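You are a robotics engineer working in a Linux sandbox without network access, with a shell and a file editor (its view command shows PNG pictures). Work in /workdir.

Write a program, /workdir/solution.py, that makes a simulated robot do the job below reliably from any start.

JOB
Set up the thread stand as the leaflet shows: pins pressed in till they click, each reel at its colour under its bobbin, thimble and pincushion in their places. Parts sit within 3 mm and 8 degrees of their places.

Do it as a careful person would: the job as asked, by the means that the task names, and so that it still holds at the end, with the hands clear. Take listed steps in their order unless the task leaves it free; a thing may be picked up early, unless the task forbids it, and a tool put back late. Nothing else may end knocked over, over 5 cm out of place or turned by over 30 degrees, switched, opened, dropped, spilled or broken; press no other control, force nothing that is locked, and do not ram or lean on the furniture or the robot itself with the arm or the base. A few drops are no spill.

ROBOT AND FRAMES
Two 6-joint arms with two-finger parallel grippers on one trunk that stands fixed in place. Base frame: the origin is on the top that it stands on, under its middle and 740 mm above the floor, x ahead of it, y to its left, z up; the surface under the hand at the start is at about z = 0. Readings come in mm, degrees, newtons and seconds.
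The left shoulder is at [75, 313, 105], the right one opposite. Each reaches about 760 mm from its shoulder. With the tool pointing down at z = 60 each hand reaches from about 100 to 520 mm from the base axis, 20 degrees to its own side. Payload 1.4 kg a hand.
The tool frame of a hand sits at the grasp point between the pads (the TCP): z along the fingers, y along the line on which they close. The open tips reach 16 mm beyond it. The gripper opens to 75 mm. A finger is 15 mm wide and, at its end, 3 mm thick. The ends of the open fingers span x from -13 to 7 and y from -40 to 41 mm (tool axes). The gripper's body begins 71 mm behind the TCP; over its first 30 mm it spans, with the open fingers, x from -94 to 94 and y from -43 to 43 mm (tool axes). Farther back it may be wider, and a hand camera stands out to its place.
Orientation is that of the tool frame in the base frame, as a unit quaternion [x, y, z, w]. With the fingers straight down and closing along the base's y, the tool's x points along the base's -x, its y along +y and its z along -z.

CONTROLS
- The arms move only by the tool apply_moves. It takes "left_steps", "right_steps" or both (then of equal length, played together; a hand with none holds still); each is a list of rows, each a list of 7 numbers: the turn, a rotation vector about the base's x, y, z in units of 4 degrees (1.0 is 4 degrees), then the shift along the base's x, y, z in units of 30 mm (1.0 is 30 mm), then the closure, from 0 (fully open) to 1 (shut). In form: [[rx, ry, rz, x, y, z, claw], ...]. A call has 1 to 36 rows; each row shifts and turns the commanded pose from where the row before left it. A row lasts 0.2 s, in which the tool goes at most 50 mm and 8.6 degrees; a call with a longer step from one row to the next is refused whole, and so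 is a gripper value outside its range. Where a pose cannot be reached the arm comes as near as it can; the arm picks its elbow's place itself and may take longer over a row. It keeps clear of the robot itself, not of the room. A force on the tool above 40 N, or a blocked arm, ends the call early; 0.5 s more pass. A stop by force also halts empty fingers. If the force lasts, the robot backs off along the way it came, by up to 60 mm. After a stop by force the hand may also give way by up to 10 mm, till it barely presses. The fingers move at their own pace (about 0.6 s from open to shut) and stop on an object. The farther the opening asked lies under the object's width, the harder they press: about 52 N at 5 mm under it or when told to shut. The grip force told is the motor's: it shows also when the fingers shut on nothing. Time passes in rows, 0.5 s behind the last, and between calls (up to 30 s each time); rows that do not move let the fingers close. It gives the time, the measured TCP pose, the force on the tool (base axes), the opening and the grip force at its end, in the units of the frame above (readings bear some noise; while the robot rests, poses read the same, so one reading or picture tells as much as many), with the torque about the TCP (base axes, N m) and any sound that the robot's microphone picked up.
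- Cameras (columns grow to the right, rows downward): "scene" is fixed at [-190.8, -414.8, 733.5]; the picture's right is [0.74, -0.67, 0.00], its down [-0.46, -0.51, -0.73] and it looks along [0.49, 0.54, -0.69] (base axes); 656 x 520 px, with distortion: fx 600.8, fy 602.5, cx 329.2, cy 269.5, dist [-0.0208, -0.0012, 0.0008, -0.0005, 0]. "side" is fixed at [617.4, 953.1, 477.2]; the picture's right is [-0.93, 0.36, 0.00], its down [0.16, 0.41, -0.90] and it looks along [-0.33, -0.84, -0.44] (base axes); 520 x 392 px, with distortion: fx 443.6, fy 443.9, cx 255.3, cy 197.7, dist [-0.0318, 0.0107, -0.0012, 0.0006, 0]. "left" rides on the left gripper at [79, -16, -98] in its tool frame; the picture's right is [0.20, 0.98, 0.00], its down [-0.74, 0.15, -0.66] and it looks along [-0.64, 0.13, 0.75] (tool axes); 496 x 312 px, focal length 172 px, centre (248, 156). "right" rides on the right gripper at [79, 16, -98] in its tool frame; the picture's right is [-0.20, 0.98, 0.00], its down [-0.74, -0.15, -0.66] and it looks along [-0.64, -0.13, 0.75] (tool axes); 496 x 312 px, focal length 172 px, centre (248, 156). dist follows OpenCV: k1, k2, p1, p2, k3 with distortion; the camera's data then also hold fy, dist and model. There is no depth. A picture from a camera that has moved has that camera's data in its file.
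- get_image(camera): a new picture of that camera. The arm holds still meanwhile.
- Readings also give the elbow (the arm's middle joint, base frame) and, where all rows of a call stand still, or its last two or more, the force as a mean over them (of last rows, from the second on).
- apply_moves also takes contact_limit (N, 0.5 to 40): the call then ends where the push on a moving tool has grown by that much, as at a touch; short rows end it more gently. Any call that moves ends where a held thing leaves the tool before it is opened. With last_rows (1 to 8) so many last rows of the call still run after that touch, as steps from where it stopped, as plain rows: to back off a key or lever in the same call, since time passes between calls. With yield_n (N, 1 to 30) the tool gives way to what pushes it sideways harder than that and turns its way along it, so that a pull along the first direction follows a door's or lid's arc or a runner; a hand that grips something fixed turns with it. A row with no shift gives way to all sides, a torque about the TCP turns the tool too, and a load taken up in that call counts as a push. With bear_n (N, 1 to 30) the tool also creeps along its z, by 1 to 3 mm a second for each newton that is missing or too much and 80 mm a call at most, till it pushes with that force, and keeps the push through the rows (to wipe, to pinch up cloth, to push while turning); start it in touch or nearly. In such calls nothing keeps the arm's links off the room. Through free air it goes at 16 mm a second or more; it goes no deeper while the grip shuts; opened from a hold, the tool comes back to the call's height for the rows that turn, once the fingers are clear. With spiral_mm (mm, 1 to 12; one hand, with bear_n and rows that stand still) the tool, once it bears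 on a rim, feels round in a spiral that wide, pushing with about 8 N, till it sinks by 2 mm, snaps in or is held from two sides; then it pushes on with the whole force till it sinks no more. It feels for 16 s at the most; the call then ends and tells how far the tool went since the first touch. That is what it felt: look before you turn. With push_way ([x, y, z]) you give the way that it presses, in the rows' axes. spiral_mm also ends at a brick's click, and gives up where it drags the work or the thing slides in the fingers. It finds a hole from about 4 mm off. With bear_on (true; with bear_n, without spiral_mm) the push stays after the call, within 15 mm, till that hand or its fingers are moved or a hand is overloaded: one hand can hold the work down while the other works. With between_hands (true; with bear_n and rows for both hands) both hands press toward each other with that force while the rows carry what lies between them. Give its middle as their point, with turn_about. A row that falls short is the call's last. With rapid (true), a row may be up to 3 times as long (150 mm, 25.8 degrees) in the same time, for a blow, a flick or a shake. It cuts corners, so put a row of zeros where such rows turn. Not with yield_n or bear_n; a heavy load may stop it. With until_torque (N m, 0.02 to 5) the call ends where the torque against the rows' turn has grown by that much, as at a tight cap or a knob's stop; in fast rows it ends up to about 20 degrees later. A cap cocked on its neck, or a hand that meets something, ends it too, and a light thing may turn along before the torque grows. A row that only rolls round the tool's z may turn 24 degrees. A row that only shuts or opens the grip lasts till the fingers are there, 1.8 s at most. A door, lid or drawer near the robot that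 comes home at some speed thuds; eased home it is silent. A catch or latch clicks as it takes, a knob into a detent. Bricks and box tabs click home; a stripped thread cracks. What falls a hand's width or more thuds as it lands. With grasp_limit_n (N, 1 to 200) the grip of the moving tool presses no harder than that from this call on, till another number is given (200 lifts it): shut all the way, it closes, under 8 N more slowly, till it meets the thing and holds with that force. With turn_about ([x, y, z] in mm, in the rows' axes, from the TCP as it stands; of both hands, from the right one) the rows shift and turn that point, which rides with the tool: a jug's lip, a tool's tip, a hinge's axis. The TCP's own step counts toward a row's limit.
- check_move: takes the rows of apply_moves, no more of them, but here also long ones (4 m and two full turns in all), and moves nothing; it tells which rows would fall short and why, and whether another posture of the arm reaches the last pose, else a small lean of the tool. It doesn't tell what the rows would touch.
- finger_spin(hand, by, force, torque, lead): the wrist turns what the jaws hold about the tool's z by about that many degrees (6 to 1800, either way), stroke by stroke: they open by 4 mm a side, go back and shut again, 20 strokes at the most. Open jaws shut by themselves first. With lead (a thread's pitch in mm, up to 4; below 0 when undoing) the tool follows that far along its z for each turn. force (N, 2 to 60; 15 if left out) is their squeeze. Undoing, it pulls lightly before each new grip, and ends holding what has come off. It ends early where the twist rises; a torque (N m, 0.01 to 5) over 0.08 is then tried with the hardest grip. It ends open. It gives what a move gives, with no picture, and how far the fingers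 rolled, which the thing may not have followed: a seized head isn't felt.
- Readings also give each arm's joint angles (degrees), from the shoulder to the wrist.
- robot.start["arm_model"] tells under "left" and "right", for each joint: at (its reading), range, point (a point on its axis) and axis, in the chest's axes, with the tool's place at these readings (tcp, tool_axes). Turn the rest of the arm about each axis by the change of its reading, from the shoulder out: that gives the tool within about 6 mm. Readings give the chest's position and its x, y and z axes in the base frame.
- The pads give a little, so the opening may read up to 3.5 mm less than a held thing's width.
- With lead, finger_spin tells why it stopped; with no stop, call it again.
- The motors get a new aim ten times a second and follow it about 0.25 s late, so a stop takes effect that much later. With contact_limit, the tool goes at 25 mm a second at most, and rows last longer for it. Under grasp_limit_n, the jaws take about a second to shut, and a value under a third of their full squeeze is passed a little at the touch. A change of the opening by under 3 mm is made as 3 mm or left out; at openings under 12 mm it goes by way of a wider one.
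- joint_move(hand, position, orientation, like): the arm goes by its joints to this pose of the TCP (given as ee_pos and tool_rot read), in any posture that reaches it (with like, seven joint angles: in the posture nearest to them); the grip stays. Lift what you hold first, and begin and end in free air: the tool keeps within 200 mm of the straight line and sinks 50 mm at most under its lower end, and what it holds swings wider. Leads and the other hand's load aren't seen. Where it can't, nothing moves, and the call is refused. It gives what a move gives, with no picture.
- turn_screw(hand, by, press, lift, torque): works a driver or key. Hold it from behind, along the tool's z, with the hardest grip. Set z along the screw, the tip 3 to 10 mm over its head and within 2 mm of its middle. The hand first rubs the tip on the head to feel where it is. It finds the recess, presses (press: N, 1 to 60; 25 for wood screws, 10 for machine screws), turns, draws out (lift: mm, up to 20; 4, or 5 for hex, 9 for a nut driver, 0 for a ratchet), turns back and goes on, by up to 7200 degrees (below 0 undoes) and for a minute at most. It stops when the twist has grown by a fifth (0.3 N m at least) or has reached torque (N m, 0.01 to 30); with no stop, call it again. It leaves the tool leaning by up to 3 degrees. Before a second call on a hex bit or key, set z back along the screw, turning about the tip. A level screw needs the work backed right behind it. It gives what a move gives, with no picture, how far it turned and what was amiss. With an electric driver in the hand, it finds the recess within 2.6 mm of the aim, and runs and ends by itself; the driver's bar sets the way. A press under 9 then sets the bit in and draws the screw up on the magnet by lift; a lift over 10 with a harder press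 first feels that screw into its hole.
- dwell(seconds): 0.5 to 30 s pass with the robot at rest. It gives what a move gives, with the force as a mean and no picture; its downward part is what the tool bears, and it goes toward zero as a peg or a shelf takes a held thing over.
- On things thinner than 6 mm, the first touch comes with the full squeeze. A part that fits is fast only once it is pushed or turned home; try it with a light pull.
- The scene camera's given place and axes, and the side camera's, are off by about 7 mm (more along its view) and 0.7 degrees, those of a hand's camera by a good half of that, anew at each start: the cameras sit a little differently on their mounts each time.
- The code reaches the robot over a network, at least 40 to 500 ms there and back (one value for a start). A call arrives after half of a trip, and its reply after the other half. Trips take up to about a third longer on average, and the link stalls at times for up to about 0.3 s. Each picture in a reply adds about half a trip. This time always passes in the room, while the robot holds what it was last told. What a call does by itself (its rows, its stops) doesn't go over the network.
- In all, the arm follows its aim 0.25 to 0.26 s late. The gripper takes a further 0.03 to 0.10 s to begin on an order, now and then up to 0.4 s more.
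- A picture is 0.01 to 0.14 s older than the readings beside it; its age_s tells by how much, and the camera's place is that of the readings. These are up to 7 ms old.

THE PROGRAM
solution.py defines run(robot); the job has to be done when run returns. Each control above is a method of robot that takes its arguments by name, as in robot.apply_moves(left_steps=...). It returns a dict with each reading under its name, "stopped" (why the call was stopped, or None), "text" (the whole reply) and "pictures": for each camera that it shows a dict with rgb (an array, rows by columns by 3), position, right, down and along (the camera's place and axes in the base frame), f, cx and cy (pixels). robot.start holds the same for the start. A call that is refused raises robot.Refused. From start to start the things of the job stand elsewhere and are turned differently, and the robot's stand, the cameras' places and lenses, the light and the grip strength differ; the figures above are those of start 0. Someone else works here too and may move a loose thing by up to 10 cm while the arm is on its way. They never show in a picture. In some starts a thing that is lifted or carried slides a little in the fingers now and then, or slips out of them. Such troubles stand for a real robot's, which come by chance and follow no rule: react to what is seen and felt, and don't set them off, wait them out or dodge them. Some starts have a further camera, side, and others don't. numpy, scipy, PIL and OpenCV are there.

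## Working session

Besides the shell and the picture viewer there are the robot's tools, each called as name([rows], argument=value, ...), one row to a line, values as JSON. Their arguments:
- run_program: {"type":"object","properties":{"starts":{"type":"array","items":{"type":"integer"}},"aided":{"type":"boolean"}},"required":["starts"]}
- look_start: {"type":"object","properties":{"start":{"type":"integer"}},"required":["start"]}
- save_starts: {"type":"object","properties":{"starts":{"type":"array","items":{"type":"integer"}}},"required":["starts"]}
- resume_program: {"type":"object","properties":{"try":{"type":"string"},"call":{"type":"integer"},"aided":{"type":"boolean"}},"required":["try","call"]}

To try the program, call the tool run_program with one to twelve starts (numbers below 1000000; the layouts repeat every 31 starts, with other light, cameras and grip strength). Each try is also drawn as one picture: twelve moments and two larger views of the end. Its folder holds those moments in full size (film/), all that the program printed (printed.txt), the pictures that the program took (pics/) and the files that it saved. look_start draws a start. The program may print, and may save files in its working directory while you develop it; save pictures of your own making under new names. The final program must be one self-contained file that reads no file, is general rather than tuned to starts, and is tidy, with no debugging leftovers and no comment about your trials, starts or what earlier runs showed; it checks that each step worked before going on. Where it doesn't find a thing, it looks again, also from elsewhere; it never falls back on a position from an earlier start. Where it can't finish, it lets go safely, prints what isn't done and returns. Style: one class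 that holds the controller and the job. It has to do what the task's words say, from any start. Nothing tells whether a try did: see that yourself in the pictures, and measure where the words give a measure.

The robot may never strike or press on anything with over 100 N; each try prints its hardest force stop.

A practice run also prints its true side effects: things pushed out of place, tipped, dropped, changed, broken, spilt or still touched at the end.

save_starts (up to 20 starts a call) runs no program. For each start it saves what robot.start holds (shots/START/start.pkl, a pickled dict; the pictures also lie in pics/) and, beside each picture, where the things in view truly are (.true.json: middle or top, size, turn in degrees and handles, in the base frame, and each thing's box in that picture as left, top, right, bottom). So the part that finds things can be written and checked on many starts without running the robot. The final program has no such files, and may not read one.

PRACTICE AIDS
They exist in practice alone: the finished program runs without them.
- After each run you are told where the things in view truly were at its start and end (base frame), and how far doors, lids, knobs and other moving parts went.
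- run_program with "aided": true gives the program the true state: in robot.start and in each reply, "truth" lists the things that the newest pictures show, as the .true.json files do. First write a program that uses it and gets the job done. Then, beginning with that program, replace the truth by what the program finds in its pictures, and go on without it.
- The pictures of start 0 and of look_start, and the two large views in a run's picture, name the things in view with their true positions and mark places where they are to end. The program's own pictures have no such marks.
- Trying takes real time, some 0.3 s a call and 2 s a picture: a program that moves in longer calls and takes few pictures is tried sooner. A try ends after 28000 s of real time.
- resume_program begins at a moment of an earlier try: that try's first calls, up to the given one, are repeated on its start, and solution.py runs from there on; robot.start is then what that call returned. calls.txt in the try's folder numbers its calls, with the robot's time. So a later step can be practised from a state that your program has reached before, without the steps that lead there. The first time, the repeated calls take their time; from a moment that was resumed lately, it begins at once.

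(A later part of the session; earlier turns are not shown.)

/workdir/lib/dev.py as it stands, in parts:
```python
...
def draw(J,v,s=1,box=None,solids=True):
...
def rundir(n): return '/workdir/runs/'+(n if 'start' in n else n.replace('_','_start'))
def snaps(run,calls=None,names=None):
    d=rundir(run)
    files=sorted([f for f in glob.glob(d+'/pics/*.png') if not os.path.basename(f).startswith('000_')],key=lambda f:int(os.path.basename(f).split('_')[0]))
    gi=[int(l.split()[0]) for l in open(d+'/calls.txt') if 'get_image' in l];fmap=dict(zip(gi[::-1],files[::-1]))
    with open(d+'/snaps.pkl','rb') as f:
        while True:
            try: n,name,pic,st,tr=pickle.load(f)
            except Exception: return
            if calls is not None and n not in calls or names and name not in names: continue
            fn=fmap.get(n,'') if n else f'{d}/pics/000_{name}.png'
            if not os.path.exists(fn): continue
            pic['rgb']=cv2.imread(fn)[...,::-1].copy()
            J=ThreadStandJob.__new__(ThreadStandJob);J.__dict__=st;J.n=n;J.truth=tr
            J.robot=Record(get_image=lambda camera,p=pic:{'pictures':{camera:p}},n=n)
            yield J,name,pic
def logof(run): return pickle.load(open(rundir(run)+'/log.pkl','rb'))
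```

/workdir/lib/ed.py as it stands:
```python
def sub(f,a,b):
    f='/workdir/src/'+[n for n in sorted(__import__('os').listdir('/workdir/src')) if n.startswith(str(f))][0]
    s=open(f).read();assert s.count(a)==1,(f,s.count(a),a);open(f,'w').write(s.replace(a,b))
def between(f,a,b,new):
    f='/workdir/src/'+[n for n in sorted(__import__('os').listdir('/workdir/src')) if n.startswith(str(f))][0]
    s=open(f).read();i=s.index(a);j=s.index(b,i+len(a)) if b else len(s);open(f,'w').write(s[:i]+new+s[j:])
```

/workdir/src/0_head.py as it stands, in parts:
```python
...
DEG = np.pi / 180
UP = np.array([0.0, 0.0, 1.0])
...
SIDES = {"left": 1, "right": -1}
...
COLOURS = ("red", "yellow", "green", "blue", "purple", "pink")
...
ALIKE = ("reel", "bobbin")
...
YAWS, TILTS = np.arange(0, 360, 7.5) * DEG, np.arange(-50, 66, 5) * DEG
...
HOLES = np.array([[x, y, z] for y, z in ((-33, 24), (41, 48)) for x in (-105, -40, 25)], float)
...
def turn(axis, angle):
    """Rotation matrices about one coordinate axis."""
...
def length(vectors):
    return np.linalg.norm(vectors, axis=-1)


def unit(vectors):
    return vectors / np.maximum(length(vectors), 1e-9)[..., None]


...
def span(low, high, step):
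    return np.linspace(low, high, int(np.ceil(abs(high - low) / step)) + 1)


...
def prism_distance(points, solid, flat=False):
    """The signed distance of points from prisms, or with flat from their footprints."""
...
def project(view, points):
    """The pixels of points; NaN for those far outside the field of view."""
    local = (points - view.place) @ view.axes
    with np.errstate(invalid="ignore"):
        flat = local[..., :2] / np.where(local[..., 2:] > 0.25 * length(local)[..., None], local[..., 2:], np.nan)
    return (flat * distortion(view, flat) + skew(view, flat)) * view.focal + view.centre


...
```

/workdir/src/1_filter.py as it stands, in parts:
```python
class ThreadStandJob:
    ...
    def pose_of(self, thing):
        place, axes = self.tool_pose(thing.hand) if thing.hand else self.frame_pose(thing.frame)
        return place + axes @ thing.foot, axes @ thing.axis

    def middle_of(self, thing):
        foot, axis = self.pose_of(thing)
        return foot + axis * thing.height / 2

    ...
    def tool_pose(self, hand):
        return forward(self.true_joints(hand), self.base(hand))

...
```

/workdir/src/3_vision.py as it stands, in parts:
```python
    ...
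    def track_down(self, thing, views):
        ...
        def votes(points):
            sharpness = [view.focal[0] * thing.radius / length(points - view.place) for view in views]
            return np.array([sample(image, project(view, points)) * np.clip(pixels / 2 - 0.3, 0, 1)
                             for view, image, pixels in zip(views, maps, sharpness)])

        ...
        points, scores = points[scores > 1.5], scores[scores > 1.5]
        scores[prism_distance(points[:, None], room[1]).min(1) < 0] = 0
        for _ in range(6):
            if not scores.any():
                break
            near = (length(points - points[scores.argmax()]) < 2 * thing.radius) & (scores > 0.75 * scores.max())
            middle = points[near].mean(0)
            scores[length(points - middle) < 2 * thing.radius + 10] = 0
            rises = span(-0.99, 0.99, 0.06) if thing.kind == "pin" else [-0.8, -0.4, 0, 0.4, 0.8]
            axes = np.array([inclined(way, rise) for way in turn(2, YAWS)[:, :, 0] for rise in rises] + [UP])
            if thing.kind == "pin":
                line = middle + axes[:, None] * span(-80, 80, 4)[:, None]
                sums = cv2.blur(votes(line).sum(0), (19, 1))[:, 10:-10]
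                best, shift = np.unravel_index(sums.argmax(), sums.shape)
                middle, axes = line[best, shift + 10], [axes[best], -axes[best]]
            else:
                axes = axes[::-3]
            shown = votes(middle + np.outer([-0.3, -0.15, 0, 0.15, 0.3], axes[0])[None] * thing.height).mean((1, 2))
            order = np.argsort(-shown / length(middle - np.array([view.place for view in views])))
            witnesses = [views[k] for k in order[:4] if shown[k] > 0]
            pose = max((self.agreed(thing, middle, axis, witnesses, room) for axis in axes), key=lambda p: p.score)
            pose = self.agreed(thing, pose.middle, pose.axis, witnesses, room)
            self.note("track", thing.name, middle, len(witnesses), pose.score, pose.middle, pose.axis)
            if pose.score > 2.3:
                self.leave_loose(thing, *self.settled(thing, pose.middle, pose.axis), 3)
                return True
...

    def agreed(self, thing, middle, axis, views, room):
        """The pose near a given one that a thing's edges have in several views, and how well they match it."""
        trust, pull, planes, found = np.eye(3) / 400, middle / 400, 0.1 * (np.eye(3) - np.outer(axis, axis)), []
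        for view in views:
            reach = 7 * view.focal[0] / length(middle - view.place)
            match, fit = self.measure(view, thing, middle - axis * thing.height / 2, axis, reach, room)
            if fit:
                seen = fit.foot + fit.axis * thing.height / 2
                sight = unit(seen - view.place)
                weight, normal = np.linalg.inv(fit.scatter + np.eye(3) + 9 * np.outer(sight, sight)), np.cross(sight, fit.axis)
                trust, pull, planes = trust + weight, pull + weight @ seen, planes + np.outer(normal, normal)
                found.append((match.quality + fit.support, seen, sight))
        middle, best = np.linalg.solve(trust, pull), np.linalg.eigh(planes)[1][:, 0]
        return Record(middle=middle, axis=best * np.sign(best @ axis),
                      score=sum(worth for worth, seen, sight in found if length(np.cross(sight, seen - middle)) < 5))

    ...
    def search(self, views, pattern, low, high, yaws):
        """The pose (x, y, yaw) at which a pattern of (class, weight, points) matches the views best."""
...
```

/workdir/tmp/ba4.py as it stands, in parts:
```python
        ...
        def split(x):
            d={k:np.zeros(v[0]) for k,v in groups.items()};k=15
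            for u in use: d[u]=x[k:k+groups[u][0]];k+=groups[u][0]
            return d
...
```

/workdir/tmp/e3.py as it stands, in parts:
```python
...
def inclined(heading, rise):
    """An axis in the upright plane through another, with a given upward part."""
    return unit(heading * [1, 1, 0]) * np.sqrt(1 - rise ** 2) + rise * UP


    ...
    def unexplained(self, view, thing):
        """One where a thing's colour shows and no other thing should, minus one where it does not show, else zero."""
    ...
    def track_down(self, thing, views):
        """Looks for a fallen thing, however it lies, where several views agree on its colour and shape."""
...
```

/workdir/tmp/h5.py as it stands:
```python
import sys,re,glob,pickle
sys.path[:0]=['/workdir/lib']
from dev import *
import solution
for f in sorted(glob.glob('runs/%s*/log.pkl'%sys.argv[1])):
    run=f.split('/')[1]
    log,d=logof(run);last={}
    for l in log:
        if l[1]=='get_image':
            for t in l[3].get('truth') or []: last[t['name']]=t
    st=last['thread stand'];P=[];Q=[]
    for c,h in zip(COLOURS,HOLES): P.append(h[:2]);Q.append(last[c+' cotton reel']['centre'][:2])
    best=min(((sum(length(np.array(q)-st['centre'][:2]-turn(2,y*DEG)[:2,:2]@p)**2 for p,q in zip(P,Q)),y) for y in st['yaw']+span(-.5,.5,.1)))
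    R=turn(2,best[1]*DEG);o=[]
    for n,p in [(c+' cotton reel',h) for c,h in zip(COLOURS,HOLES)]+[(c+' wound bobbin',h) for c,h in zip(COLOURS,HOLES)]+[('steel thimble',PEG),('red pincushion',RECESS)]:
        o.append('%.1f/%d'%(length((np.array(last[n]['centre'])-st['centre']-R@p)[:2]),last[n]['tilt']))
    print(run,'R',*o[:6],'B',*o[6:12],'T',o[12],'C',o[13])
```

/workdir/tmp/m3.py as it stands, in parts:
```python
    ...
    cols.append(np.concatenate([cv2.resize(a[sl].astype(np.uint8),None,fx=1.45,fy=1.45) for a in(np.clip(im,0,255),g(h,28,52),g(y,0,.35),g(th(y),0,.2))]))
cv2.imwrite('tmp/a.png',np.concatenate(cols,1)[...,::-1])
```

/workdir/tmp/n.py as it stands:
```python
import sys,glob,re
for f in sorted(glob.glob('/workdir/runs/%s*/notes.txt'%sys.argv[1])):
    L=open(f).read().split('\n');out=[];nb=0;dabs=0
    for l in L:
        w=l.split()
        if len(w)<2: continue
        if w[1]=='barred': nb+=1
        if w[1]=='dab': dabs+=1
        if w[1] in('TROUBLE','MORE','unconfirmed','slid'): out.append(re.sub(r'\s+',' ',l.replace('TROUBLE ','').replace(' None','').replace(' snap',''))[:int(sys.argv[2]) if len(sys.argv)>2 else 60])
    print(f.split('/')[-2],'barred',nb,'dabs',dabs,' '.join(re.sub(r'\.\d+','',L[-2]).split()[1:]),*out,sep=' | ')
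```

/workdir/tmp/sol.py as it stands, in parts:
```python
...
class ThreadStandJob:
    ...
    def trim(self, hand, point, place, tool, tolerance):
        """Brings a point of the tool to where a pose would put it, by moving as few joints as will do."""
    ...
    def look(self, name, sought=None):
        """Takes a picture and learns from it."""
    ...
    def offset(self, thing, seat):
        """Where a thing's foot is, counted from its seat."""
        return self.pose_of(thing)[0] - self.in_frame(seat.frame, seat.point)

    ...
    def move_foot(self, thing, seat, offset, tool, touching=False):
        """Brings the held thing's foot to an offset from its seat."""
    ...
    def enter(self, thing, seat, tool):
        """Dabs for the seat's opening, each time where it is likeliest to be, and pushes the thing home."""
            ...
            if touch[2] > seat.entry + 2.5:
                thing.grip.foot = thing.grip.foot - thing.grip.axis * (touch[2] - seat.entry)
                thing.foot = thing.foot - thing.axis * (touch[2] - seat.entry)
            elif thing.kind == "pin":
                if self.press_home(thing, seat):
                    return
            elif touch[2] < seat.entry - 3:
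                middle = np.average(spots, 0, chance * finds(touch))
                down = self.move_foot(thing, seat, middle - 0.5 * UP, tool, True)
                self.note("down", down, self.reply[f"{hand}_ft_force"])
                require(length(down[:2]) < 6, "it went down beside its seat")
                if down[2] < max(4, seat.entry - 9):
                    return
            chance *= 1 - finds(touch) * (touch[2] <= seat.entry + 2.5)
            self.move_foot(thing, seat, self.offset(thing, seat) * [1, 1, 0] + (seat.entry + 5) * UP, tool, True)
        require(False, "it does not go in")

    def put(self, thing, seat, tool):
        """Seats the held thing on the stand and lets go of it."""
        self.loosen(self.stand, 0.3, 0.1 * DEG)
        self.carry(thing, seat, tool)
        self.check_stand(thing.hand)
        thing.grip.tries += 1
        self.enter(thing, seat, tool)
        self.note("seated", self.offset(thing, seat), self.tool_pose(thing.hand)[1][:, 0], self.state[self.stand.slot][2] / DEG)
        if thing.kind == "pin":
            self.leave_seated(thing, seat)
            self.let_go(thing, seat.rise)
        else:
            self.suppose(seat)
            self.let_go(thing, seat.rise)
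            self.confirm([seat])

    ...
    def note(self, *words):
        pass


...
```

```bash
cd /workdir && python tmp/n.py 032 170; python tmp/h1.py 032 | tail -25; python tmp/h5.py 032 | tail -14
```

```text
032_start105 | barred | 0 | dabs | 23 | real 712 cpu 110 MB 226 | #290 the right arm has met something stopped in row 12 (right hand): the held thing left the tool; the commanded pose is now the measured one
032_start109 | barred | 0 | dabs | 21 | real 684 cpu 96 MB 218
032_start110 | barred | 26 | dabs | 21 | real 755 cpu 113 MB 222
032_start111 | barred | 4 | dabs | 28 | real 866 cpu 127 MB 356 | #447 the left arm has met something stopped in row 12 (left hand): the held thing left the tool; the commanded pose is now the measured one | #464 no hand can take it | #467 no hand can take it | #470 no hand can take it | #473 no hand can take it | #476 no hand can take it | #812 slid [-5.74 0. 20.48] [ 0.09 0. -1. ] [-5.22 -0.26 22.44] [-0.07 0.01 -1. ] 0.53333336 0.74406767
032_start112 | barred | 1 | dabs | 20 | real 646 cpu 96 MB 221
032_start98 | barred | 1 | dabs | 22 | real 949 cpu 339 MB 209 | #425 slid [18.68 0.4 28.29] [-0.66 -0.01 -0.75] [22.14 0.53 32.57] [-0.65 -0.01 -0.76] 0.5025252 0.875 | #456 the left arm finds no clear way
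reel 109 t-9 (-0.0 -0.4 -0.0) 1 n5 | 111 t4 (-0.3 -0.0 -0.8) 1 n10 | 111 t10 (0.2 -0.3 -0.8) 0 n8 | 111 t10 (-0.3 -0.5 -0.0) 1 n3 | 105 t10 (-0.2 -0.1 -0.1) 1 n8 | 105 t10 (-0.1 -0.6 -0.2) 0 n12 | 105 t10 (-0.1 -0.7 -1.3) 1 n7 | 105 t10 (0.0 -0.8 -1.4) 0 n5 | 109 t10 (-1.2 -0.2 0.3) 0 n9 | 109 t10 (-0.6 0.1 -0.4) 0 n9 | 110 t10 (0.0 0.2 0.2) 0 n8 | 111 t10 (0.5 -0.7 -1.1) 1 n9 | 111 t10 (-0.1 -0.6 -0.7) 1 n6 | 112 t10 (0.3 0.8 -0.1) 1 n8 | 112 t10 (-0.3 0.3 -0.0) 1 n10 | 112 t10 (-0.5 0.2 -0.2) 0 n7 | 112 t10 (-0.7 0.4 0.1) 0 n9 | t98 t10 (-0.6 0.7 0.1) 0 n12 | 112 t11 (0.2 0.6 -0.3) 1 n6 | 105 t15 (-1.1 -0.3 0.2) 1 n6 | 105 t15 (-0.6 -0.4 -1.1) 1 n6 | 110 t16 (0.2 0.6 -0.2) 1 n9 | 110 t16 (0.3 0.1 -0.4) 0 n6 | 109 t20 (-0.8 -0.2 0.5) 1 n9 | 109 t20 (-0.2 0.6 -0.3) 0 n8 | 112 t20 (0.8 0.1 -0.0) 2 n11 | 109 t21 (1.3 0.3 -1.3) 4 n6 | 110 t25 (0.2 0.7 -0.0) 1 n10 | 110 t25 (1.1 0.5 -0.7) 0 n7 | t98 t27 (-0.2 0.2 0.2) 0 n8 | t98 t31 (0.8 -0.3 -0.4) 0 n9 | 110 t35 (1.1 0.5 -0.4) 1 n6 | t98 t41 (0.1 -0.3 0.4) 1 n9 | t98 t41 (-0.3 -0.2 0.4) 1 n2 | t98 t45 (-0.1 -0.2 0.3) 1 n6 | 111 t64 (-1.3 0.6 -1.2) 2 n5
bobbin 110 t-24 (1.0 -0.3 -0.4) 1 n11 | t98 t-19 (-0.1 -1.8 5.0) 0 n11 | t98 t-15 (-0.2 0.5 0.4) 1 n12 | t98 t-14 (-0.1 -0.8 2.5) 3 n10 | 105 t-7 (-1.2 0.2 0.9) 0 n7 | 110 t9 (0.6 -0.3 0.4) 1 n12 | 105 t9 (0.3 -1.0 0.5) 1 n7 | 109 t9 (-0.9 0.5 1.6) 1 n12 | 110 t9 (0.1 0.2 1.1) 1 n7 | 111 t9 (0.0 -0.3 0.8) 2 n9 | t98 t9 (-2.2 -0.1 0.9) 0 n15 | t98 t9 (-0.5 -0.4 0.9) 0 n8 | 105 t10 (-0.0 -0.4 0.1) 1 n8 | 105 t10 (-2.0 -0.2 1.7) 0 n12 | 109 t10 (-0.8 0.5 1.0) 1 n10 | 109 t10 (-0.9 0.6 -0.6) 1 n16 | 110 t10 (1.1 0.5 0.6) 1 n10 | 110 t10 (1.2 -0.3 0.8) 1 n8 | 112 t10 (-1.2 0.3 0.8) 0 n8 | 112 t10 (-1.1 0.8 0.8) 0 n9 | 112 t10 (-0.4 0.7 0.2) 1 n10 | t98 t10 (-0.8 -0.6 0.3) 0 n13 |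 105 t10 (0.6 -0.9 -0.9) 2 n7 | 109 t10 (0.1 0.9 0.2) 0 n8 | 110 t10 (0.9 0.3 -0.4) 0 n8 | 111 t10 (-1.2 -0.7 1.5) 0 n13 | 112 t10 (-1.1 0.3 0.5) 1 n13 | 111 t11 (-2.1 -0.7 1.6) 1 n7 | 112 t11 (-1.2 0.8 1.3) 0 n6 | 105 t12 (-0.1 0.1 -0.6) 1 n5 | 111 t15 (-0.7 -1.2 0.2) 0 n9 | 111 t16 (-0.6 -0.7 0.4) 1 n8 | 109 t16 (-0.6 0.4 0.4) 1 n7 | 109 t20 (-0.3 0.7 0.3) 1 n5 | 112 t25 (0.4 1.2 0.1) 1 n9 | 111 t26 (-3.5 -1.1 1.1) 1 n10
thimble 111 t4 (-1.5 -1.3 3.0) 10 n3 | 105 t9 (-0.7 0.8 2.6) 0 n11 | 110 t9 (0.3 0.2 0.6) 2 n4 | 109 t11 (-1.5 1.6 1.9) 1 n14 | 112 t12 (0.4 0.6 0.3) 3 n12 | t98 t12 (0.3 0.4 -0.2) 2 n6
pincushion 109 t-15 (-1.3 -1.0 -1.0) 1 n6 | t98 t7 (-0.6 -0.7 0.1) 2 n4 | 105 t7 (1.9 -1.0 -0.8) 1 n7 | 111 t7 (-0.3 -0.3 1.3) 0 n6 | 112 t8 (-0.3 0.6 -0.1) 1 n5 | 110 t9 (-0.5 0.4 -0.4) 1 n5
032_start105 R 0.5/1 1.8/1 0.5/1 0.8/0 1.4/1 1.5/1 B 0.5/1 1.5/1 0.5/1 0.7/0 0.7/1 1.5/1 T 1.4/0 C 1.0/0
032_start109 R 1.1/1 2.4/2 1.9/1 1.0/1 1.3/0 1.3/1 B 2.1/1 3.1/2 1.9/1 0.1/1 0.8/0 0.9/1 T 1.7/0 C 1.5/0
032_start110 R 1.1/0 0.1/1 2.0/0 0.8/0 0.9/1 1.6/0 B 0.7/0 1.0/1 1.3/0 0.8/0 1.9/1 1.6/0 T 1.6/0 C 1.5/0
032_start111 R 0.5/2 1.0/1 0.5/1 0.6/1 1.9/2 0.9/0 B 2.1/2 0.9/1 1.5/1 0.6/1 2.8/2 1.2/0 T 1.9/0 C 0.5/0
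032_start112 R 0.4/0 0.8/0 0.8/0 0.2/0 1.3/1 1.7/0 B 0.4/0 0.8/0 2.0/0 1.1/0 1.3/1 1.7/0 T 2.5/0 C 1.7/0
032_start98 R 0.8/2 1.6/1 1.2/0 1.1/1 1.0/0 1.0/1 B 3.0/2 2.4/1 0.9/0 1.1/1 0.8/0 1.6/1 T 0.9/0 C 1.2/0
```

```bash
cd /workdir && cat tmp/h5.py; python - <<'E'
import sys;sys.path[:0]=['lib']
from dev import *
L,_=logof('032_109')
for n,name,k,r in L[::-1]:
    if name=='get_image' and r.get('truth'):
        for t in r['truth'][:4]: print(t)
        break
E
grep -n "yellow bobbin" -A12 runs/032_start109/notes.txt | cut -c1-150 | head -30
```

```text
import sys,re,glob,pickle
sys.path[:0]=['/workdir/lib']
from dev import *
import solution
for f in sorted(glob.glob('runs/%s*/log.pkl'%sys.argv[1])):
    run=f.split('/')[1]
    log,d=logof(run);last={}
    for l in log:
        if l[1]=='get_image':
            for t in l[3].get('truth') or []: last[t['name']]=t
    st=last['thread stand'];P=[];Q=[]
    for c,h in zip(COLOURS,HOLES): P.append(h[:2]);Q.append(last[c+' cotton reel']['centre'][:2])
    best=min(((sum(length(np.array(q)-st['centre'][:2]-turn(2,y*DEG)[:2,:2]@p)**2 for p,q in zip(P,Q)),y) for y in st['yaw']+span(-.5,.5,.1)))
    R=turn(2,best[1]*DEG);o=[]
    for n,p in [(c+' cotton reel',h) for c,h in zip(COLOURS,HOLES)]+[(c+' wound bobbin',h) for c,h in zip(COLOURS,HOLES)]+[('steel thimble',PEG),('red pincushion',RECESS)]:
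        o.append('%.1f/%d'%(length((np.array(last[n]['centre'])-st['centre']-R@p)[:2]),last[n]['tilt']))
    print(run,'R',*o[:6],'B',*o[6:12],'T',o[12],'C',o[13])
{'name': 'thread stand', 'centre': [315.0, -5.0, 24.0], 'size': [270.0, 147.0, 48.0], 'yaw': 177.0, 'tilt': 0, 'foot_top_z': [0.0, 48.0]}
{'name': 'red cotton reel', 'centre': [422.0, 24.0, 47.0], 'size': [30.0, 29.0, 42.0], 'yaw': -154.0, 'tilt': 1, 'foot_top_z': [26.0, 68.0]}
{'name': 'red wound bobbin', 'centre': [422.0, 25.0, 74.0], 'size': [21.0, 20.0, 12.0], 'yaw': -125.0, 'tilt': 1, 'foot_top_z': [68.0, 80.0]}
{'name': 'yellow cotton reel', 'centre': [358.0, 28.0, 47.0], 'size': [30.0, 29.0, 42.0], 'yaw': 140.0, 'tilt': 2, 'foot_top_z': [26.0, 68.0]}
197:#500 plan yellow bobbin 0.03 right [ 0.15 -0.09 -0.98] [0. 0. 1.] 37 [ 234.56 -338.32    0.  ] [0. 0. 1.]
198-#505 take 15.50 0 [-0.03 -0.21 -0.22]
199-#507 take 0 0 [ 1.81 -1.54 -0.51]
200-#509 take 0 0 [ 1.88 -1.29 -0.56]
201-#511 take 0 0 [ 1.75 -1.31 -0.48]
202-#512 shut 19.80
203-#514 load [-0.97 -0.38  0.04 -0.04  0.15  0.  ] 0.84877336
204-#514 stance 0.00 [-0.7  -0.7  -0.17] [ 0.12  0.12 -0.99]
205-#518 load [-0.34 -0.41 -0.41 -0.27  0.3   0.01] 0.7000005
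206-#522 load [-1.12 -0.13  0.19 -0.23  0.29  0.06] 0.79947436
207-#522 hover [0. 0. 0.] [ 0.23  0.31 23.51] [-0.24  0.07 57.3 ] 10
208-#523 dab [ 1.79  2.99 16.63] [0.8, 2.6, 0.7]
209-#524 down [2.59 2.25 1.27] [1.3, 1.6, 0.8]
--
211:#527 placed yellow bobbin True 0
212:#527 confirm yellow bobbin False [2.62 1.41 0.  ] 1.19
213-#531 plan green bobbin 0.07 right [ 0.14 -0.11 -0.98] [0. 0. 1.] 37 [ 191.44 -321.04    0.  ] [0. 0. 1.]
214-#535 take 15.50 0 [-0.38 -0.25 -1.58]
215-#537 take 0 0 [ 0.24 -0.74 -0.76]
216-#538 shut 19.20
217-#540 load [-0.68 -0.4   0.2  -0.26  0.03  0.11] 0.7922433
218-#540 stance 0.00 [-0.6  -0.78 -0.16] [ 0.1   0.13 -0.99]
219-#544 load [-0.93 -0.43  0.29 -0.03  0.41 -0.  ] 0.71900225
220-#548 load [-0.83 -0.38  0.24 -0.08  0.44  0.02] 0.7119194
221-#548 hover [0. 0. 0.] [ 0.16 -0.86 22.92] [ 0.27  0.04 57.3 ] 12
222-#549 dab [ 1.49  1.6  16.88] [1.5, 1.1, 0.1]
223-#550 down [ 1.05  2.44 -0.51] [-0.7, 0.2, 0.6]
224-#550 seated [ 1.05  2.44 -0.51] [-0.6  -0.78 -0.18] 176.90
--
299:#704 confirm yellow bobbin False [2.2  0.99 0.  ] 0.88
```

View /workdir/runs/032_start105/film.png

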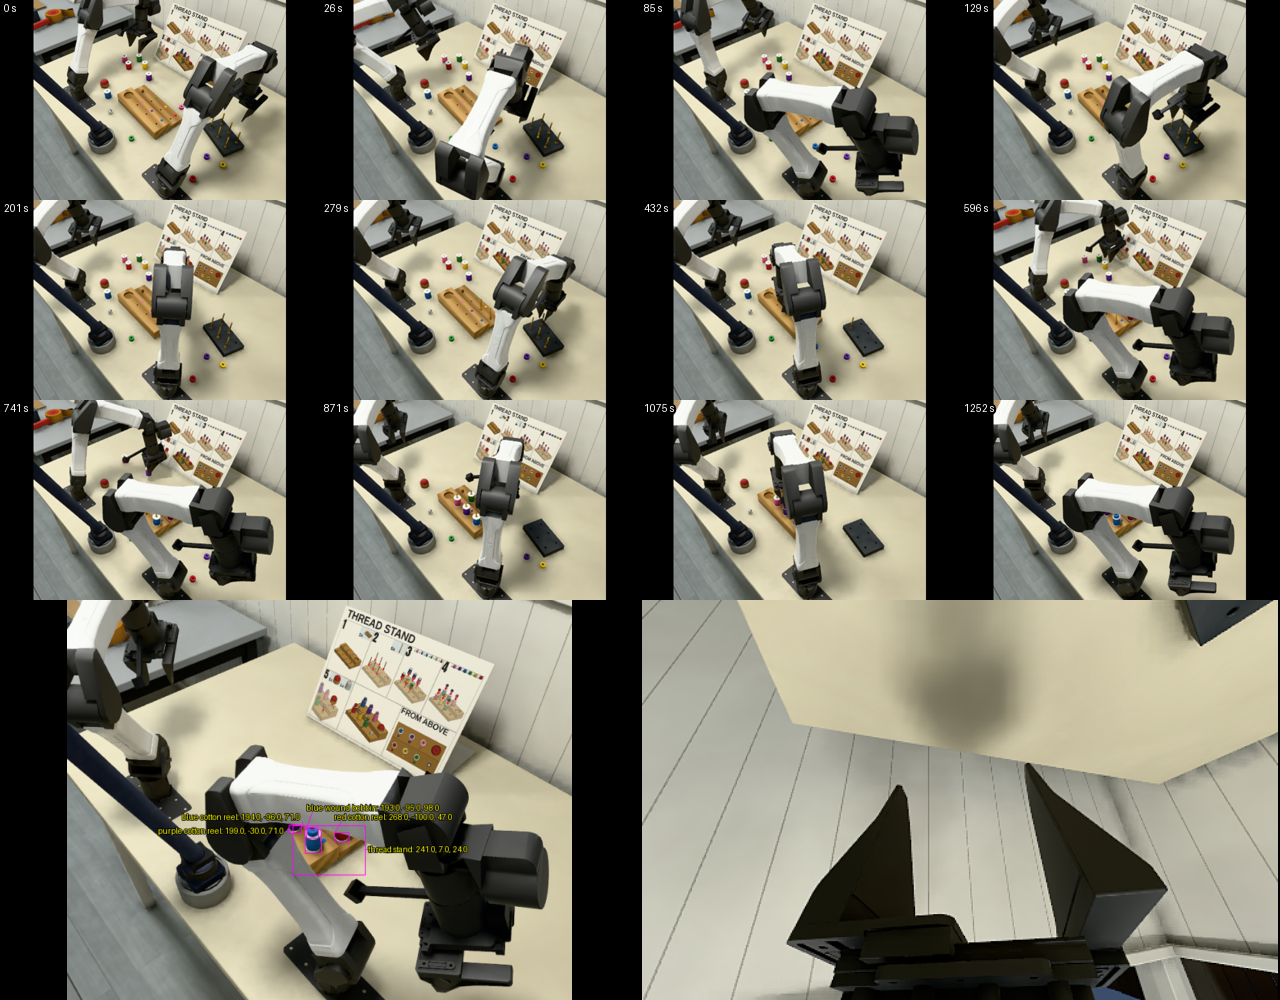

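```bash
cd /workdir && cat > tmp/h7.py <<'E'
import sys,re,glob,pickle
sys.path[:0]=['/workdir/lib']
from dev import *
E1=[];E2=[]
for f in sorted(glob.glob('runs/%s*/log.pkl'%sys.argv[1])):
    run=f.split('/')[1]
    log,d=logof(run);last={}
    for l in log:
        if l[1]=='get_image':
            for t in l[3].get('truth') or []: last[t['name']]=t
    st=last['thread stand']
    # stand pose from its rounded truth and from the reels
    P=HOLES[:,:2];Q=np.array([last[c+' cotton reel']['centre'][:2] for c in COLOURS])
    best=min(((((Q-st['centre'][:2]-P@turn(2,y*DEG)[:2,:2].T)**2).sum(),y) for y in st['yaw']+span(-.5,.5,.1)))
    R=turn(2,best[1]*DEG);N=open(rundir(run)+'/notes.txt').read();o=[]
    for c,h in zip(COLOURS,HOLES):
        tr=(np.array(last[c+' wound bobbin']['centre'])-st['centre']-R@h)[:2]
        m=[np.array(x.split(),float)[:2] for x in re.findall(r'confirm %s bobbin False \[(.*?)\]'%c,N)]
        o.append('%s|%s|%s'%tuple('%.1f,%.1f'%tuple(v) for v in (tr,m[0],m[-1])));E1.append(m[0]-tr);E2.append(m[-1]-tr)
    print(run,*o,sep='  ')
print(np.std(E1,0),np.std(E2,0),np.std(np.array(E1)-E2,0))
E
python tmp/h7.py 032; grep -h "^#[0-9]* down" runs/032_*/notes.txt | python -c "
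import sys,re,numpy as np
a=np.array([re.search(r'\[(.*?)\]',l)[1].split() for l in sys.stdin],float);print(len(a),np.percentile(np.hypot(a[:,0],a[:,1]),[25,50,75,90,100]),np.percentile(a[:,2],[0,10,50,90,100]))"; sed -n '/^#44[0-9]/,/^#49[0-9]/p' runs/032_start111/notes.txt | cut -c1-190 | head -24
```

```text
032_start105  0.5,-0.2|1.2,-1.0|1.1,-0.6  1.5,-0.1|1.6,0.2|1.7,0.5  0.5,0.1|-0.1,0.4|0.2,1.7  -0.7,0.3|-0.3,-0.4|-0.4,-0.2  0.4,-0.6|0.2,-0.5|-0.2,-0.0  1.4,-0.5|0.9,-0.8|0.8,0.9
032_start109  0.6,2.0|0.3,2.0|0.3,1.4  2.5,1.9|2.6,1.4|2.2,1.0  0.4,1.9|0.3,1.6|0.0,1.0  0.0,-0.1|-0.3,-0.9|0.5,-0.6  -0.0,0.8|0.6,-0.0|0.3,-0.9  0.9,-0.2|0.9,-0.9|1.0,-1.7
032_start110  -0.7,0.1|-0.1,-0.2|-0.3,-0.2  1.0,0.1|0.7,0.6|1.1,0.6  0.7,1.1|0.1,0.2|0.4,0.9  -0.8,0.0|-0.3,-0.2|-0.1,-0.5  1.9,0.1|1.5,-0.6|1.4,-0.6  1.6,0.1|1.0,-0.1|1.4,-1.2
032_start111  1.3,-1.6|2.7,-2.1|1.9,-0.9  0.4,-0.8|1.4,-0.5|1.7,0.0  -1.5,0.1|-0.7,0.2|0.1,0.7  0.1,-0.5|1.0,-0.8|0.2,0.6  -0.8,-2.7|-0.7,-2.0|-0.4,-1.4  -0.8,-0.9|0.0,-0.2|0.8,0.6
032_start112  0.0,0.4|0.6,0.8|0.4,0.7  0.7,0.4|0.7,0.2|0.2,0.3  1.4,1.5|0.8,0.3|0.3,0.3  -1.1,0.2|-0.5,-0.0|-0.8,-0.2  -0.5,1.2|0.5,0.4|0.1,0.4  1.2,1.2|1.4,-0.0|1.0,0.0
032_start98  1.4,2.7|1.9,2.2|1.7,1.9  -2.2,0.9|-1.2,0.9|-1.0,0.9  -0.8,0.2|0.2,-0.3|0.6,0.1  -1.0,-0.5|-1.1,-0.8|-1.1,-0.4  0.4,0.7|0.2,0.2|0.3,0.8  -1.2,1.0|-0.8,1.1|-0.3,1.5
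[0.56 0.49] [0.64 0.86] [0.42 0.62]
84 [0.58140161 0.83296193 1.40124039 1.98683756 4.79488269] [-1.68  -0.457  0.37   1.798  7.08 ]
#442 take 0 0 [-0.32 -0.5  -0.02]
#443 shut 28.10
#445 load [-0.18  0.14  0.1  -0.7   0.05  0.2 ] 0.82191783
#445 stance 0.25 [-0.91  0.24 -0.35] [ 0.33 -0.1  -0.94]
#447 TROUBLE the left arm has met something stopped in row 12 (left hand): the held thing left the tool; the commanded pose is now the measured one snap
#461 track blue reel [306.1  402.33  16.61] 4 6.385521 [305.18 405.86  14.89] [-0.55  0.83  0.03]
#464 TROUBLE no hand can take it None snap
#467 TROUBLE no hand can take it None snap
#470 TROUBLE no hand can take it None snap
#473 TROUBLE no hand can take it None snap
#476 TROUBLE no hand can take it None snap
#479 plan purple reel 0.00 left [ 0.15  0.09 -0.98] [0. 0. 1.] 45 [329.77 436.78   0.  ] [0. 0. 1.]
#482 take 29 0 [ 0.27  0.35 -0.72]
#484 take 0 1 [-0.28 -0.04 -0.05]
#485 shut 28.80
#487 load [ 0.26 -0.17  1.5   0.28  0.05 -0.12] 0.83225226
#487 stance 0.00 [-0.91  0.38 -0.18] [ 0.17 -0.06 -0.98]
#490 load [-0.43  0.33  2.27 -0.22 -0.23 -0.05] 0.9041096
```

```bash
cd /workdir && cp -r src src_bak8 && PYTHONPATH=lib python - <<'E'
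from ed import *
sub(5,'''                down = self.move_foot(thing, seat, middle - 0.5 * UP, tool, True)
''','''                down = self.move_foot(thing, seat, middle + (0.7 if thing.kind in ALIKE else -0.5) * UP, tool, True)
''')
sub(5,'''    def put(self, thing, seat, tool):
''','''    def centre(self, thing, seat):
        """Shifts a held thing that is on its pin to the middle of its seat. The pin gives way in its hole."""
        for _ in range(3):
            self.look(thing.hand)
            off, (place, tool) = self.offset(thing, seat), self.tool_pose(thing.hand)
            self.note("centre", off)
            if not 1.2 < length(off[:2]) < 6:
                break
            self.trim(thing.hand, thing.foot, place - off + max(off[2], 0.7) * UP, tool, 0.7)

    def put(self, thing, seat, tool):
''')
sub(5,'''        self.enter(thing, seat, tool)
''','''        self.enter(thing, seat, tool)
        if thing.kind in ALIKE:
            self.centre(thing, seat)
''')
E
python tmp/t7.py a 031_14 031_15 031_18 031_10 031_11 031_13 2>&1 | cut -c1-220
```

```text
031_14 143 pin 2 True 0s ['3/5.0'] [349.43 -82.38   0.  ] [0. 0. 1.] plans 583 0.0
031_14 175 pin 3 True 1s ['2/1.2', '1/0.0', '4/6.9'] [350.42 -15.1    6.95] [ 0.97  0.24 -0.05] plans 139 36.2
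031_14 283 pin 5 True 1s ['2/1.3', '3/2.6'] [382.9    8.47   1.78] [-0.55 -0.23  0.81] plans 39 0.5
031_14 313 pin 6 True 0s ['4/4.8'] [362.61  47.82  24.  ] [0. 0. 1.] plans 655 0.0
031_15 127 pin 2 True 1s ['4/0.9', '4/1.1', '4/2.6'] [260.78  14.82  -8.41] [-0.23 -0.54  0.81] plans 105 5.5
031_15 157 pin 3 True 1s ['3/4.9'] [ 336.29 -102.32    9.94] [ 0.88 -0.44 -0.17] plans 114 33.3
031_15 235 pin 5 True 1s ['4/6.5'] [ 363.06 -190.42    6.95] [-0.88 -0.47 -0.05] plans 14 15.9
031_18 125 pin 2 True 1s ['4/4.4'] [284.87  72.87   0.  ] [0. 0. 1.] plans 654 0.0
031_18 158 pin 3 True 1s ['3/2.9'] [284.11 149.6   59.63] [ 0.9   0.09 -0.42] plans 88 46.4
031_18 238 pin 5 True 1s ['1/0.9', '4/4.9'] [349.09  67.11   6.95] [-0.98  0.18 -0.05] plans 29 17.7
031_18 273 pin 6 True 1s ['3/4.3'] [282.1  225.71  44.47] [-0.44  0.39  0.81] plans 9 1.0
031_10 130 pin 2 True 1s ['4/6.6'] [ 326.24 -213.     24.  ] [0. 0. 1.] plans 579 0.0
031_10 160 pin 3 True 1s ['4/6.1'] [ 293.5  -249.74   30.95] [ 0.7   0.72 -0.05] plans 4 62.3
031_10 235 pin 5 True 1s ['4/4.4'] [ 314.36 -154.3    86.03] [-0.66  0.61 -0.45] plans 156 12.6
031_11 136 pin 2 True 1s ['4/4.8'] [377.51 132.65   4.9 ] [ 0.92  0.35 -0.17] plans 9 54.7
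031_11 170 pin 3 True 1s ['4/3.3'] [370.16 181.97  48.  ] [0. 0. 1.] plans 464 0.0
031_11 238 pin 5 True 1s ['4/4.4'] [390.2  199.7   42.35] [-0.65 -0.03  0.76] plans 7 8.6
031_11 274 pin 6 True 1s ['4/5.5'] [374.7  123.06   0.  ] [0. 0. 1.] plans 361 6.2
031_13 138 pin 2 True 1s ['4/5.7'] [361.41 -65.54  20.  ] [0. 0. 1.] plans 632 0.0
031_13 168 pin 3 True 1s ['3/4.9'] [352.07  41.9    6.95] [ 0.77 -0.64 -0.05] plans 140 15.4
031_13 237 pin 5 True 1s ['1/0.0', '3/5.5'] [358.71 -65.85  20.  ] [0. 0. 1.] plans 601 1.2
031_13 281 pin 6 True 0s ['4/3.2'] [392.23 -24.13   0.  ] [0. 0. 1.] plans 497 0.0
```

```bash
cd /workdir && PYTHONPATH=lib python - <<'E'
from ed import *
between(3,'''            rises = span(-0.99, 0.99, 0.06) if thing.kind''','''            shown = votes(middle + np.outer(''','''            if thing.kind == "pin":
                middle, axes = self.line_through(middle, votes, room[1])
            else:
                axes = [UP] + [inclined(way, rise) for way in turn(2, YAWS[::3])[:, :, 0] for rise in (0, 0.5, -0.5)]
''')
sub(3,'''    def agreed(self, thing''','''    def line_through(self, point, votes, solids):
        """The middle and the two possible axes of a pin near a point that gets most votes and rests on something."""
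        solids, axes = solids[prism_distance(point, solids) < 90], unit(self.random.normal(size=(1500, 3)) * [1, 1, 0.6])
        axes[:100] = UP
        middles = point + axes * self.random.uniform(-35, 35, (len(axes), 1))
        for step in np.geomspace(4, 0.5, 14):
            middles = middles + step * self.random.normal(size=middles.shape)
            axes = unit(axes + step / 40 * self.random.normal(size=axes.shape))
            lines = middles[:, None] + axes[:, None] * span(-38, 38, 4)[:, None]
            gaps = np.minimum(prism_distance(lines[..., None, :], solids).min(-1, initial=90), lines[..., 2])
            props = gaps.reshape(len(axes), 2, -1).min(-1) - 4
            props = np.where(np.abs(axes[:, 2:]) > 0.98, props.min(1, keepdims=True) + 3, props)
            scores = votes(lines).mean(2).sum(0) - 0.08 * np.maximum(np.abs(props) - 2, 0).sum(1)
            best = np.argsort(-scores)[:30].repeat(12)
            middles, axes = middles[best], axes[best]
        axis = unit(np.sign(axes @ axes[0]) @ axes)
        return middles.mean(0), [axis, -axis]

    def agreed(self, thing''')
E
grep -n "shown = votes" -B6 -A3 src/3_vision.py | head -20
python tmp/t7.py a 031_10 031_11 031_13 031_14 031_15 031_18 2>&1 | cut -c1-220
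```

```text
383-            middle = points[near].mean(0)
384-            scores[length(points - middle) < 2 * thing.radius + 10] = 0
385-            if thing.kind == "pin":
386-                middle, axes = self.line_through(middle, votes, room[1])
387-            else:
388-                axes = [UP] + [inclined(way, rise) for way in turn(2, YAWS[::3])[:, :, 0] for rise in (0, 0.5, -0.5)]
389:            shown = votes(middle + np.outer([-0.3, -0.15, 0, 0.15, 0.3], axes[0])[None] * thing.height).mean((1, 2))
390-            order = np.argsort(-shown / length(middle - np.array([view.place for view in views])))
391-            witnesses = [views[k] for k in order[:4] if shown[k] > 0]
392-            pose = max((self.agreed(thing, middle, axis, witnesses, room) for axis in axes), key=lambda p: p.score)
031_10 130 pin 2 True 1s ['4/6.5'] [ 326.29 -213.09   24.  ] [0. 0. 1.] plans 579 0.0
031_10 160 pin 3 True 1s ['4/5.9'] [ 348.   -193.33   30.95] [-0.7  -0.72 -0.05] plans 28 11.3
031_10 235 pin 5 True 1s ['4/4.0'] [275.11 -91.04   1.68] [ 0.2  -0.52  0.83] plans 22 15.9
031_11 136 pin 2 True 1s ['3/4.8'] [377.62 132.69   0.46] [ 0.93  0.36 -0.05] plans 9 54.6
031_11 170 pin 3 True 1s ['4/5.8'] [369.47 181.09  48.  ] [0. 0. 1.] plans 463 0.0
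031_11 238 pin 5 True 1s ['4/5.8'] [388.82 199.53  44.21] [-0.64 -0.02  0.77] plans 14 7.6
031_11 274 pin 6 True 1s ['4/6.0'] [375.1  123.03   0.  ] [0. 0. 1.] plans 416 5.8
031_13 138 pin 2 True 1s ['4/5.8'] [361.24 -65.65  20.  ] [0. 0. 1.] plans 631 0.0
031_13 168 pin 3 True 1s ['3/5.2'] [352.61  41.64   6.95] [ 0.76 -0.64 -0.05] plans 144 15.4
031_13 237 pin 5 True 1s ['3/5.5'] [358.87 -66.03  20.  ] [0. 0. 1.] plans 602 1.2
031_13 281 pin 6 True 1s ['4/3.1'] [391.87 -24.19   0.  ] [0. 0. 1.] plans 500 0.0
031_14 143 pin 2 True 1s ['3/5.0'] [349.42 -82.41   0.  ] [0. 0. 1.] plans 582 0.0
031_14 175 pin 3 True 1s ['1/0.0', '0/0.0', '4/6.8'] [350.97 -15.08   6.95] [ 0.97  0.23 -0.05] plans 138 36.2
031_14 283 pin 5 True 1s ['1/0.0', '2/0.0', '3/2.5'] [383.68  -9.92   1.97] [-0.3  -0.58  0.76] plans 67 2.2
031_14 313 pin 6 True 1s ['4/4.8'] [363.21  47.94  24.  ] [0. 0. 1.] plans 649 0.0
031_15 127 pin 2 True 1s ['2/0.0', '4/1.2', '4/2.6'] [243.1  -23.29  60.49] [ 0.21  0.51 -0.83] plans 21 60.1
031_15 157 pin 3 True 1s ['4/5.2'] [ 337.8  -101.79    6.95] [ 0.88 -0.48 -0.05] plans 86 6.7
031_15 235 pin 5 True 1s ['4/6.4'] [ 363.44 -190.56    6.95] [-0.88 -0.47 -0.05] plans 14 19.6
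031_18 125 pin 2 True 1s ['4/4.4'] [284.81  73.01   0.  ] [0. 0. 1.] plans 654 0.0
031_18 158 pin 3 True 1s ['3/3.0'] [291.07 151.5   56.98] [ 0.92  0.12 -0.38] plans 49 46.3
031_18 238 pin 5 True 1s ['2/0.0', '4/4.6'] [348.96  67.15   6.95] [-0.98  0.19 -0.05] plans 29 17.7
031_18 273 pin 6 True 1s ['3/4.4'] [284.89 223.7   39.08] [-0.43  0.39  0.81] plans 10 0.9
```

```bash
cd /workdir && cat > tmp/t8.py <<'E'
import sys;sys.path[:0]=['/workdir/lib']
from dev import *
rows=[]
for arg in sys.argv[1:]:
    run,a=arg.split(':');a=int(a)
    gi=[int(l.split()[0]) for l in open(rundir(run)+'/calls.txt') if 'get_image' in l]
    calls=[g for g in gi if g>a][:5];views=[]
    for J,name,pic in snaps(run,calls):
        if name in SIDES and len(views)>2: break
        for t in J.parts: t.searches=0;t.detours=0
        J.note=lambda *w:0;views.append(J.look(name));K=J
    J=K;t=J.gone;J.note=print
    maps=[J.unexplained(v,t) for v in views]
    ok=J.track_down(t,views);print(arg,ok,J.pose_of(t),J.place,[x for x in J.truth or [] if 'pin' in x['name'] and 'cush' not in x['name']])
    r1=[];r2=[]
    for v,m in zip(views,maps):
        c=np.clip(np.nan_to_num(project(v,J.middle_of(t) if ok else J.place*[1,1,0]+20*UP)),[60,45],v.size-[60,45]).astype(int)
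        v.seen=[t];b=(c[0]-60,c[1]-45,c[0]+60,c[1]+45);r1.append(draw(J,v,3,b,False))
        r2.append(cv2.resize(np.repeat(((m[b[1]:b[3],b[0]:b[2]]+1)*127).astype(np.uint8)[...,None],3,2),None,fx=3,fy=3,interpolation=0))
    for r in (r1,r2): rows.append(np.concatenate(r+[0*r[0]]*(5-len(r)),1))
cv2.imwrite('tmp/a.png',np.concatenate(rows)[...,::-1])
E
python tmp/t8.py 031_10:235 031_15:127 2>&1 | cut -c1-400
```

```text
track pin 5 [ 297.52 -125.98   53.52] 4 6.3302164 [ 296.75 -126.87   49.86] [-0.85  0.52 -0.08]
031_10:235 True (array([ 330.46, -147.37,   54.95]), array([-0.85,  0.52, -0.05])) [ 329.93 -147.28   98.9 ] [{'name': 'pink cotton reel', 'centre': [294.0, 286.0, 21.0], 'size': [30.0, 29.0, 42.0], 'yaw': 100.0, 'tilt': 0, 'foot_top_z': [0.0, 42.0]}, {'name': 'pink wound bobbin', 'centre': [244.0, -348.0, 6.0], 'size': [21.0, 20.0, 12.0], 'yaw': -111.0, 'tilt': 0, 'foot_top_z': [0.0, 12.0]}, {'na
track pin 2 [242.99 -44.63  61.53] 2 0 [242.99 -44.63  61.53] [-0.19 -0.03  0.98]
track pin 2 [240.31   2.94  54.38] 4 1.1874957 [256.67  -4.42  14.75] [ 0.2   0.51 -0.83]
track pin 2 [240.15   2.57  54.98] 4 2.551253 [251.29  -3.08  27.55] [ 0.21  0.51 -0.83]
031_15:127 True (array([243.1 , -23.29,  60.49]), array([ 0.21,  0.51, -0.83])) [264.24 -45.86  54.35] [{'name': 'pink cotton reel', 'centre': [434.0, 298.0, 21.0], 'size': [30.0, 29.0, 42.0], 'yaw': -5.0, 'tilt': 0, 'foot_top_z': [0.0, 42.0]}, {'name': 'pink wound bobbin', 'centre': [203.0, -126.0, 6.0], 'size': [21.0, 20.0, 12.0], 'yaw': 78.0, 'tilt': 0, 'foot_top_z': [0.0, 12.0]}, {'name': 'bra
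```

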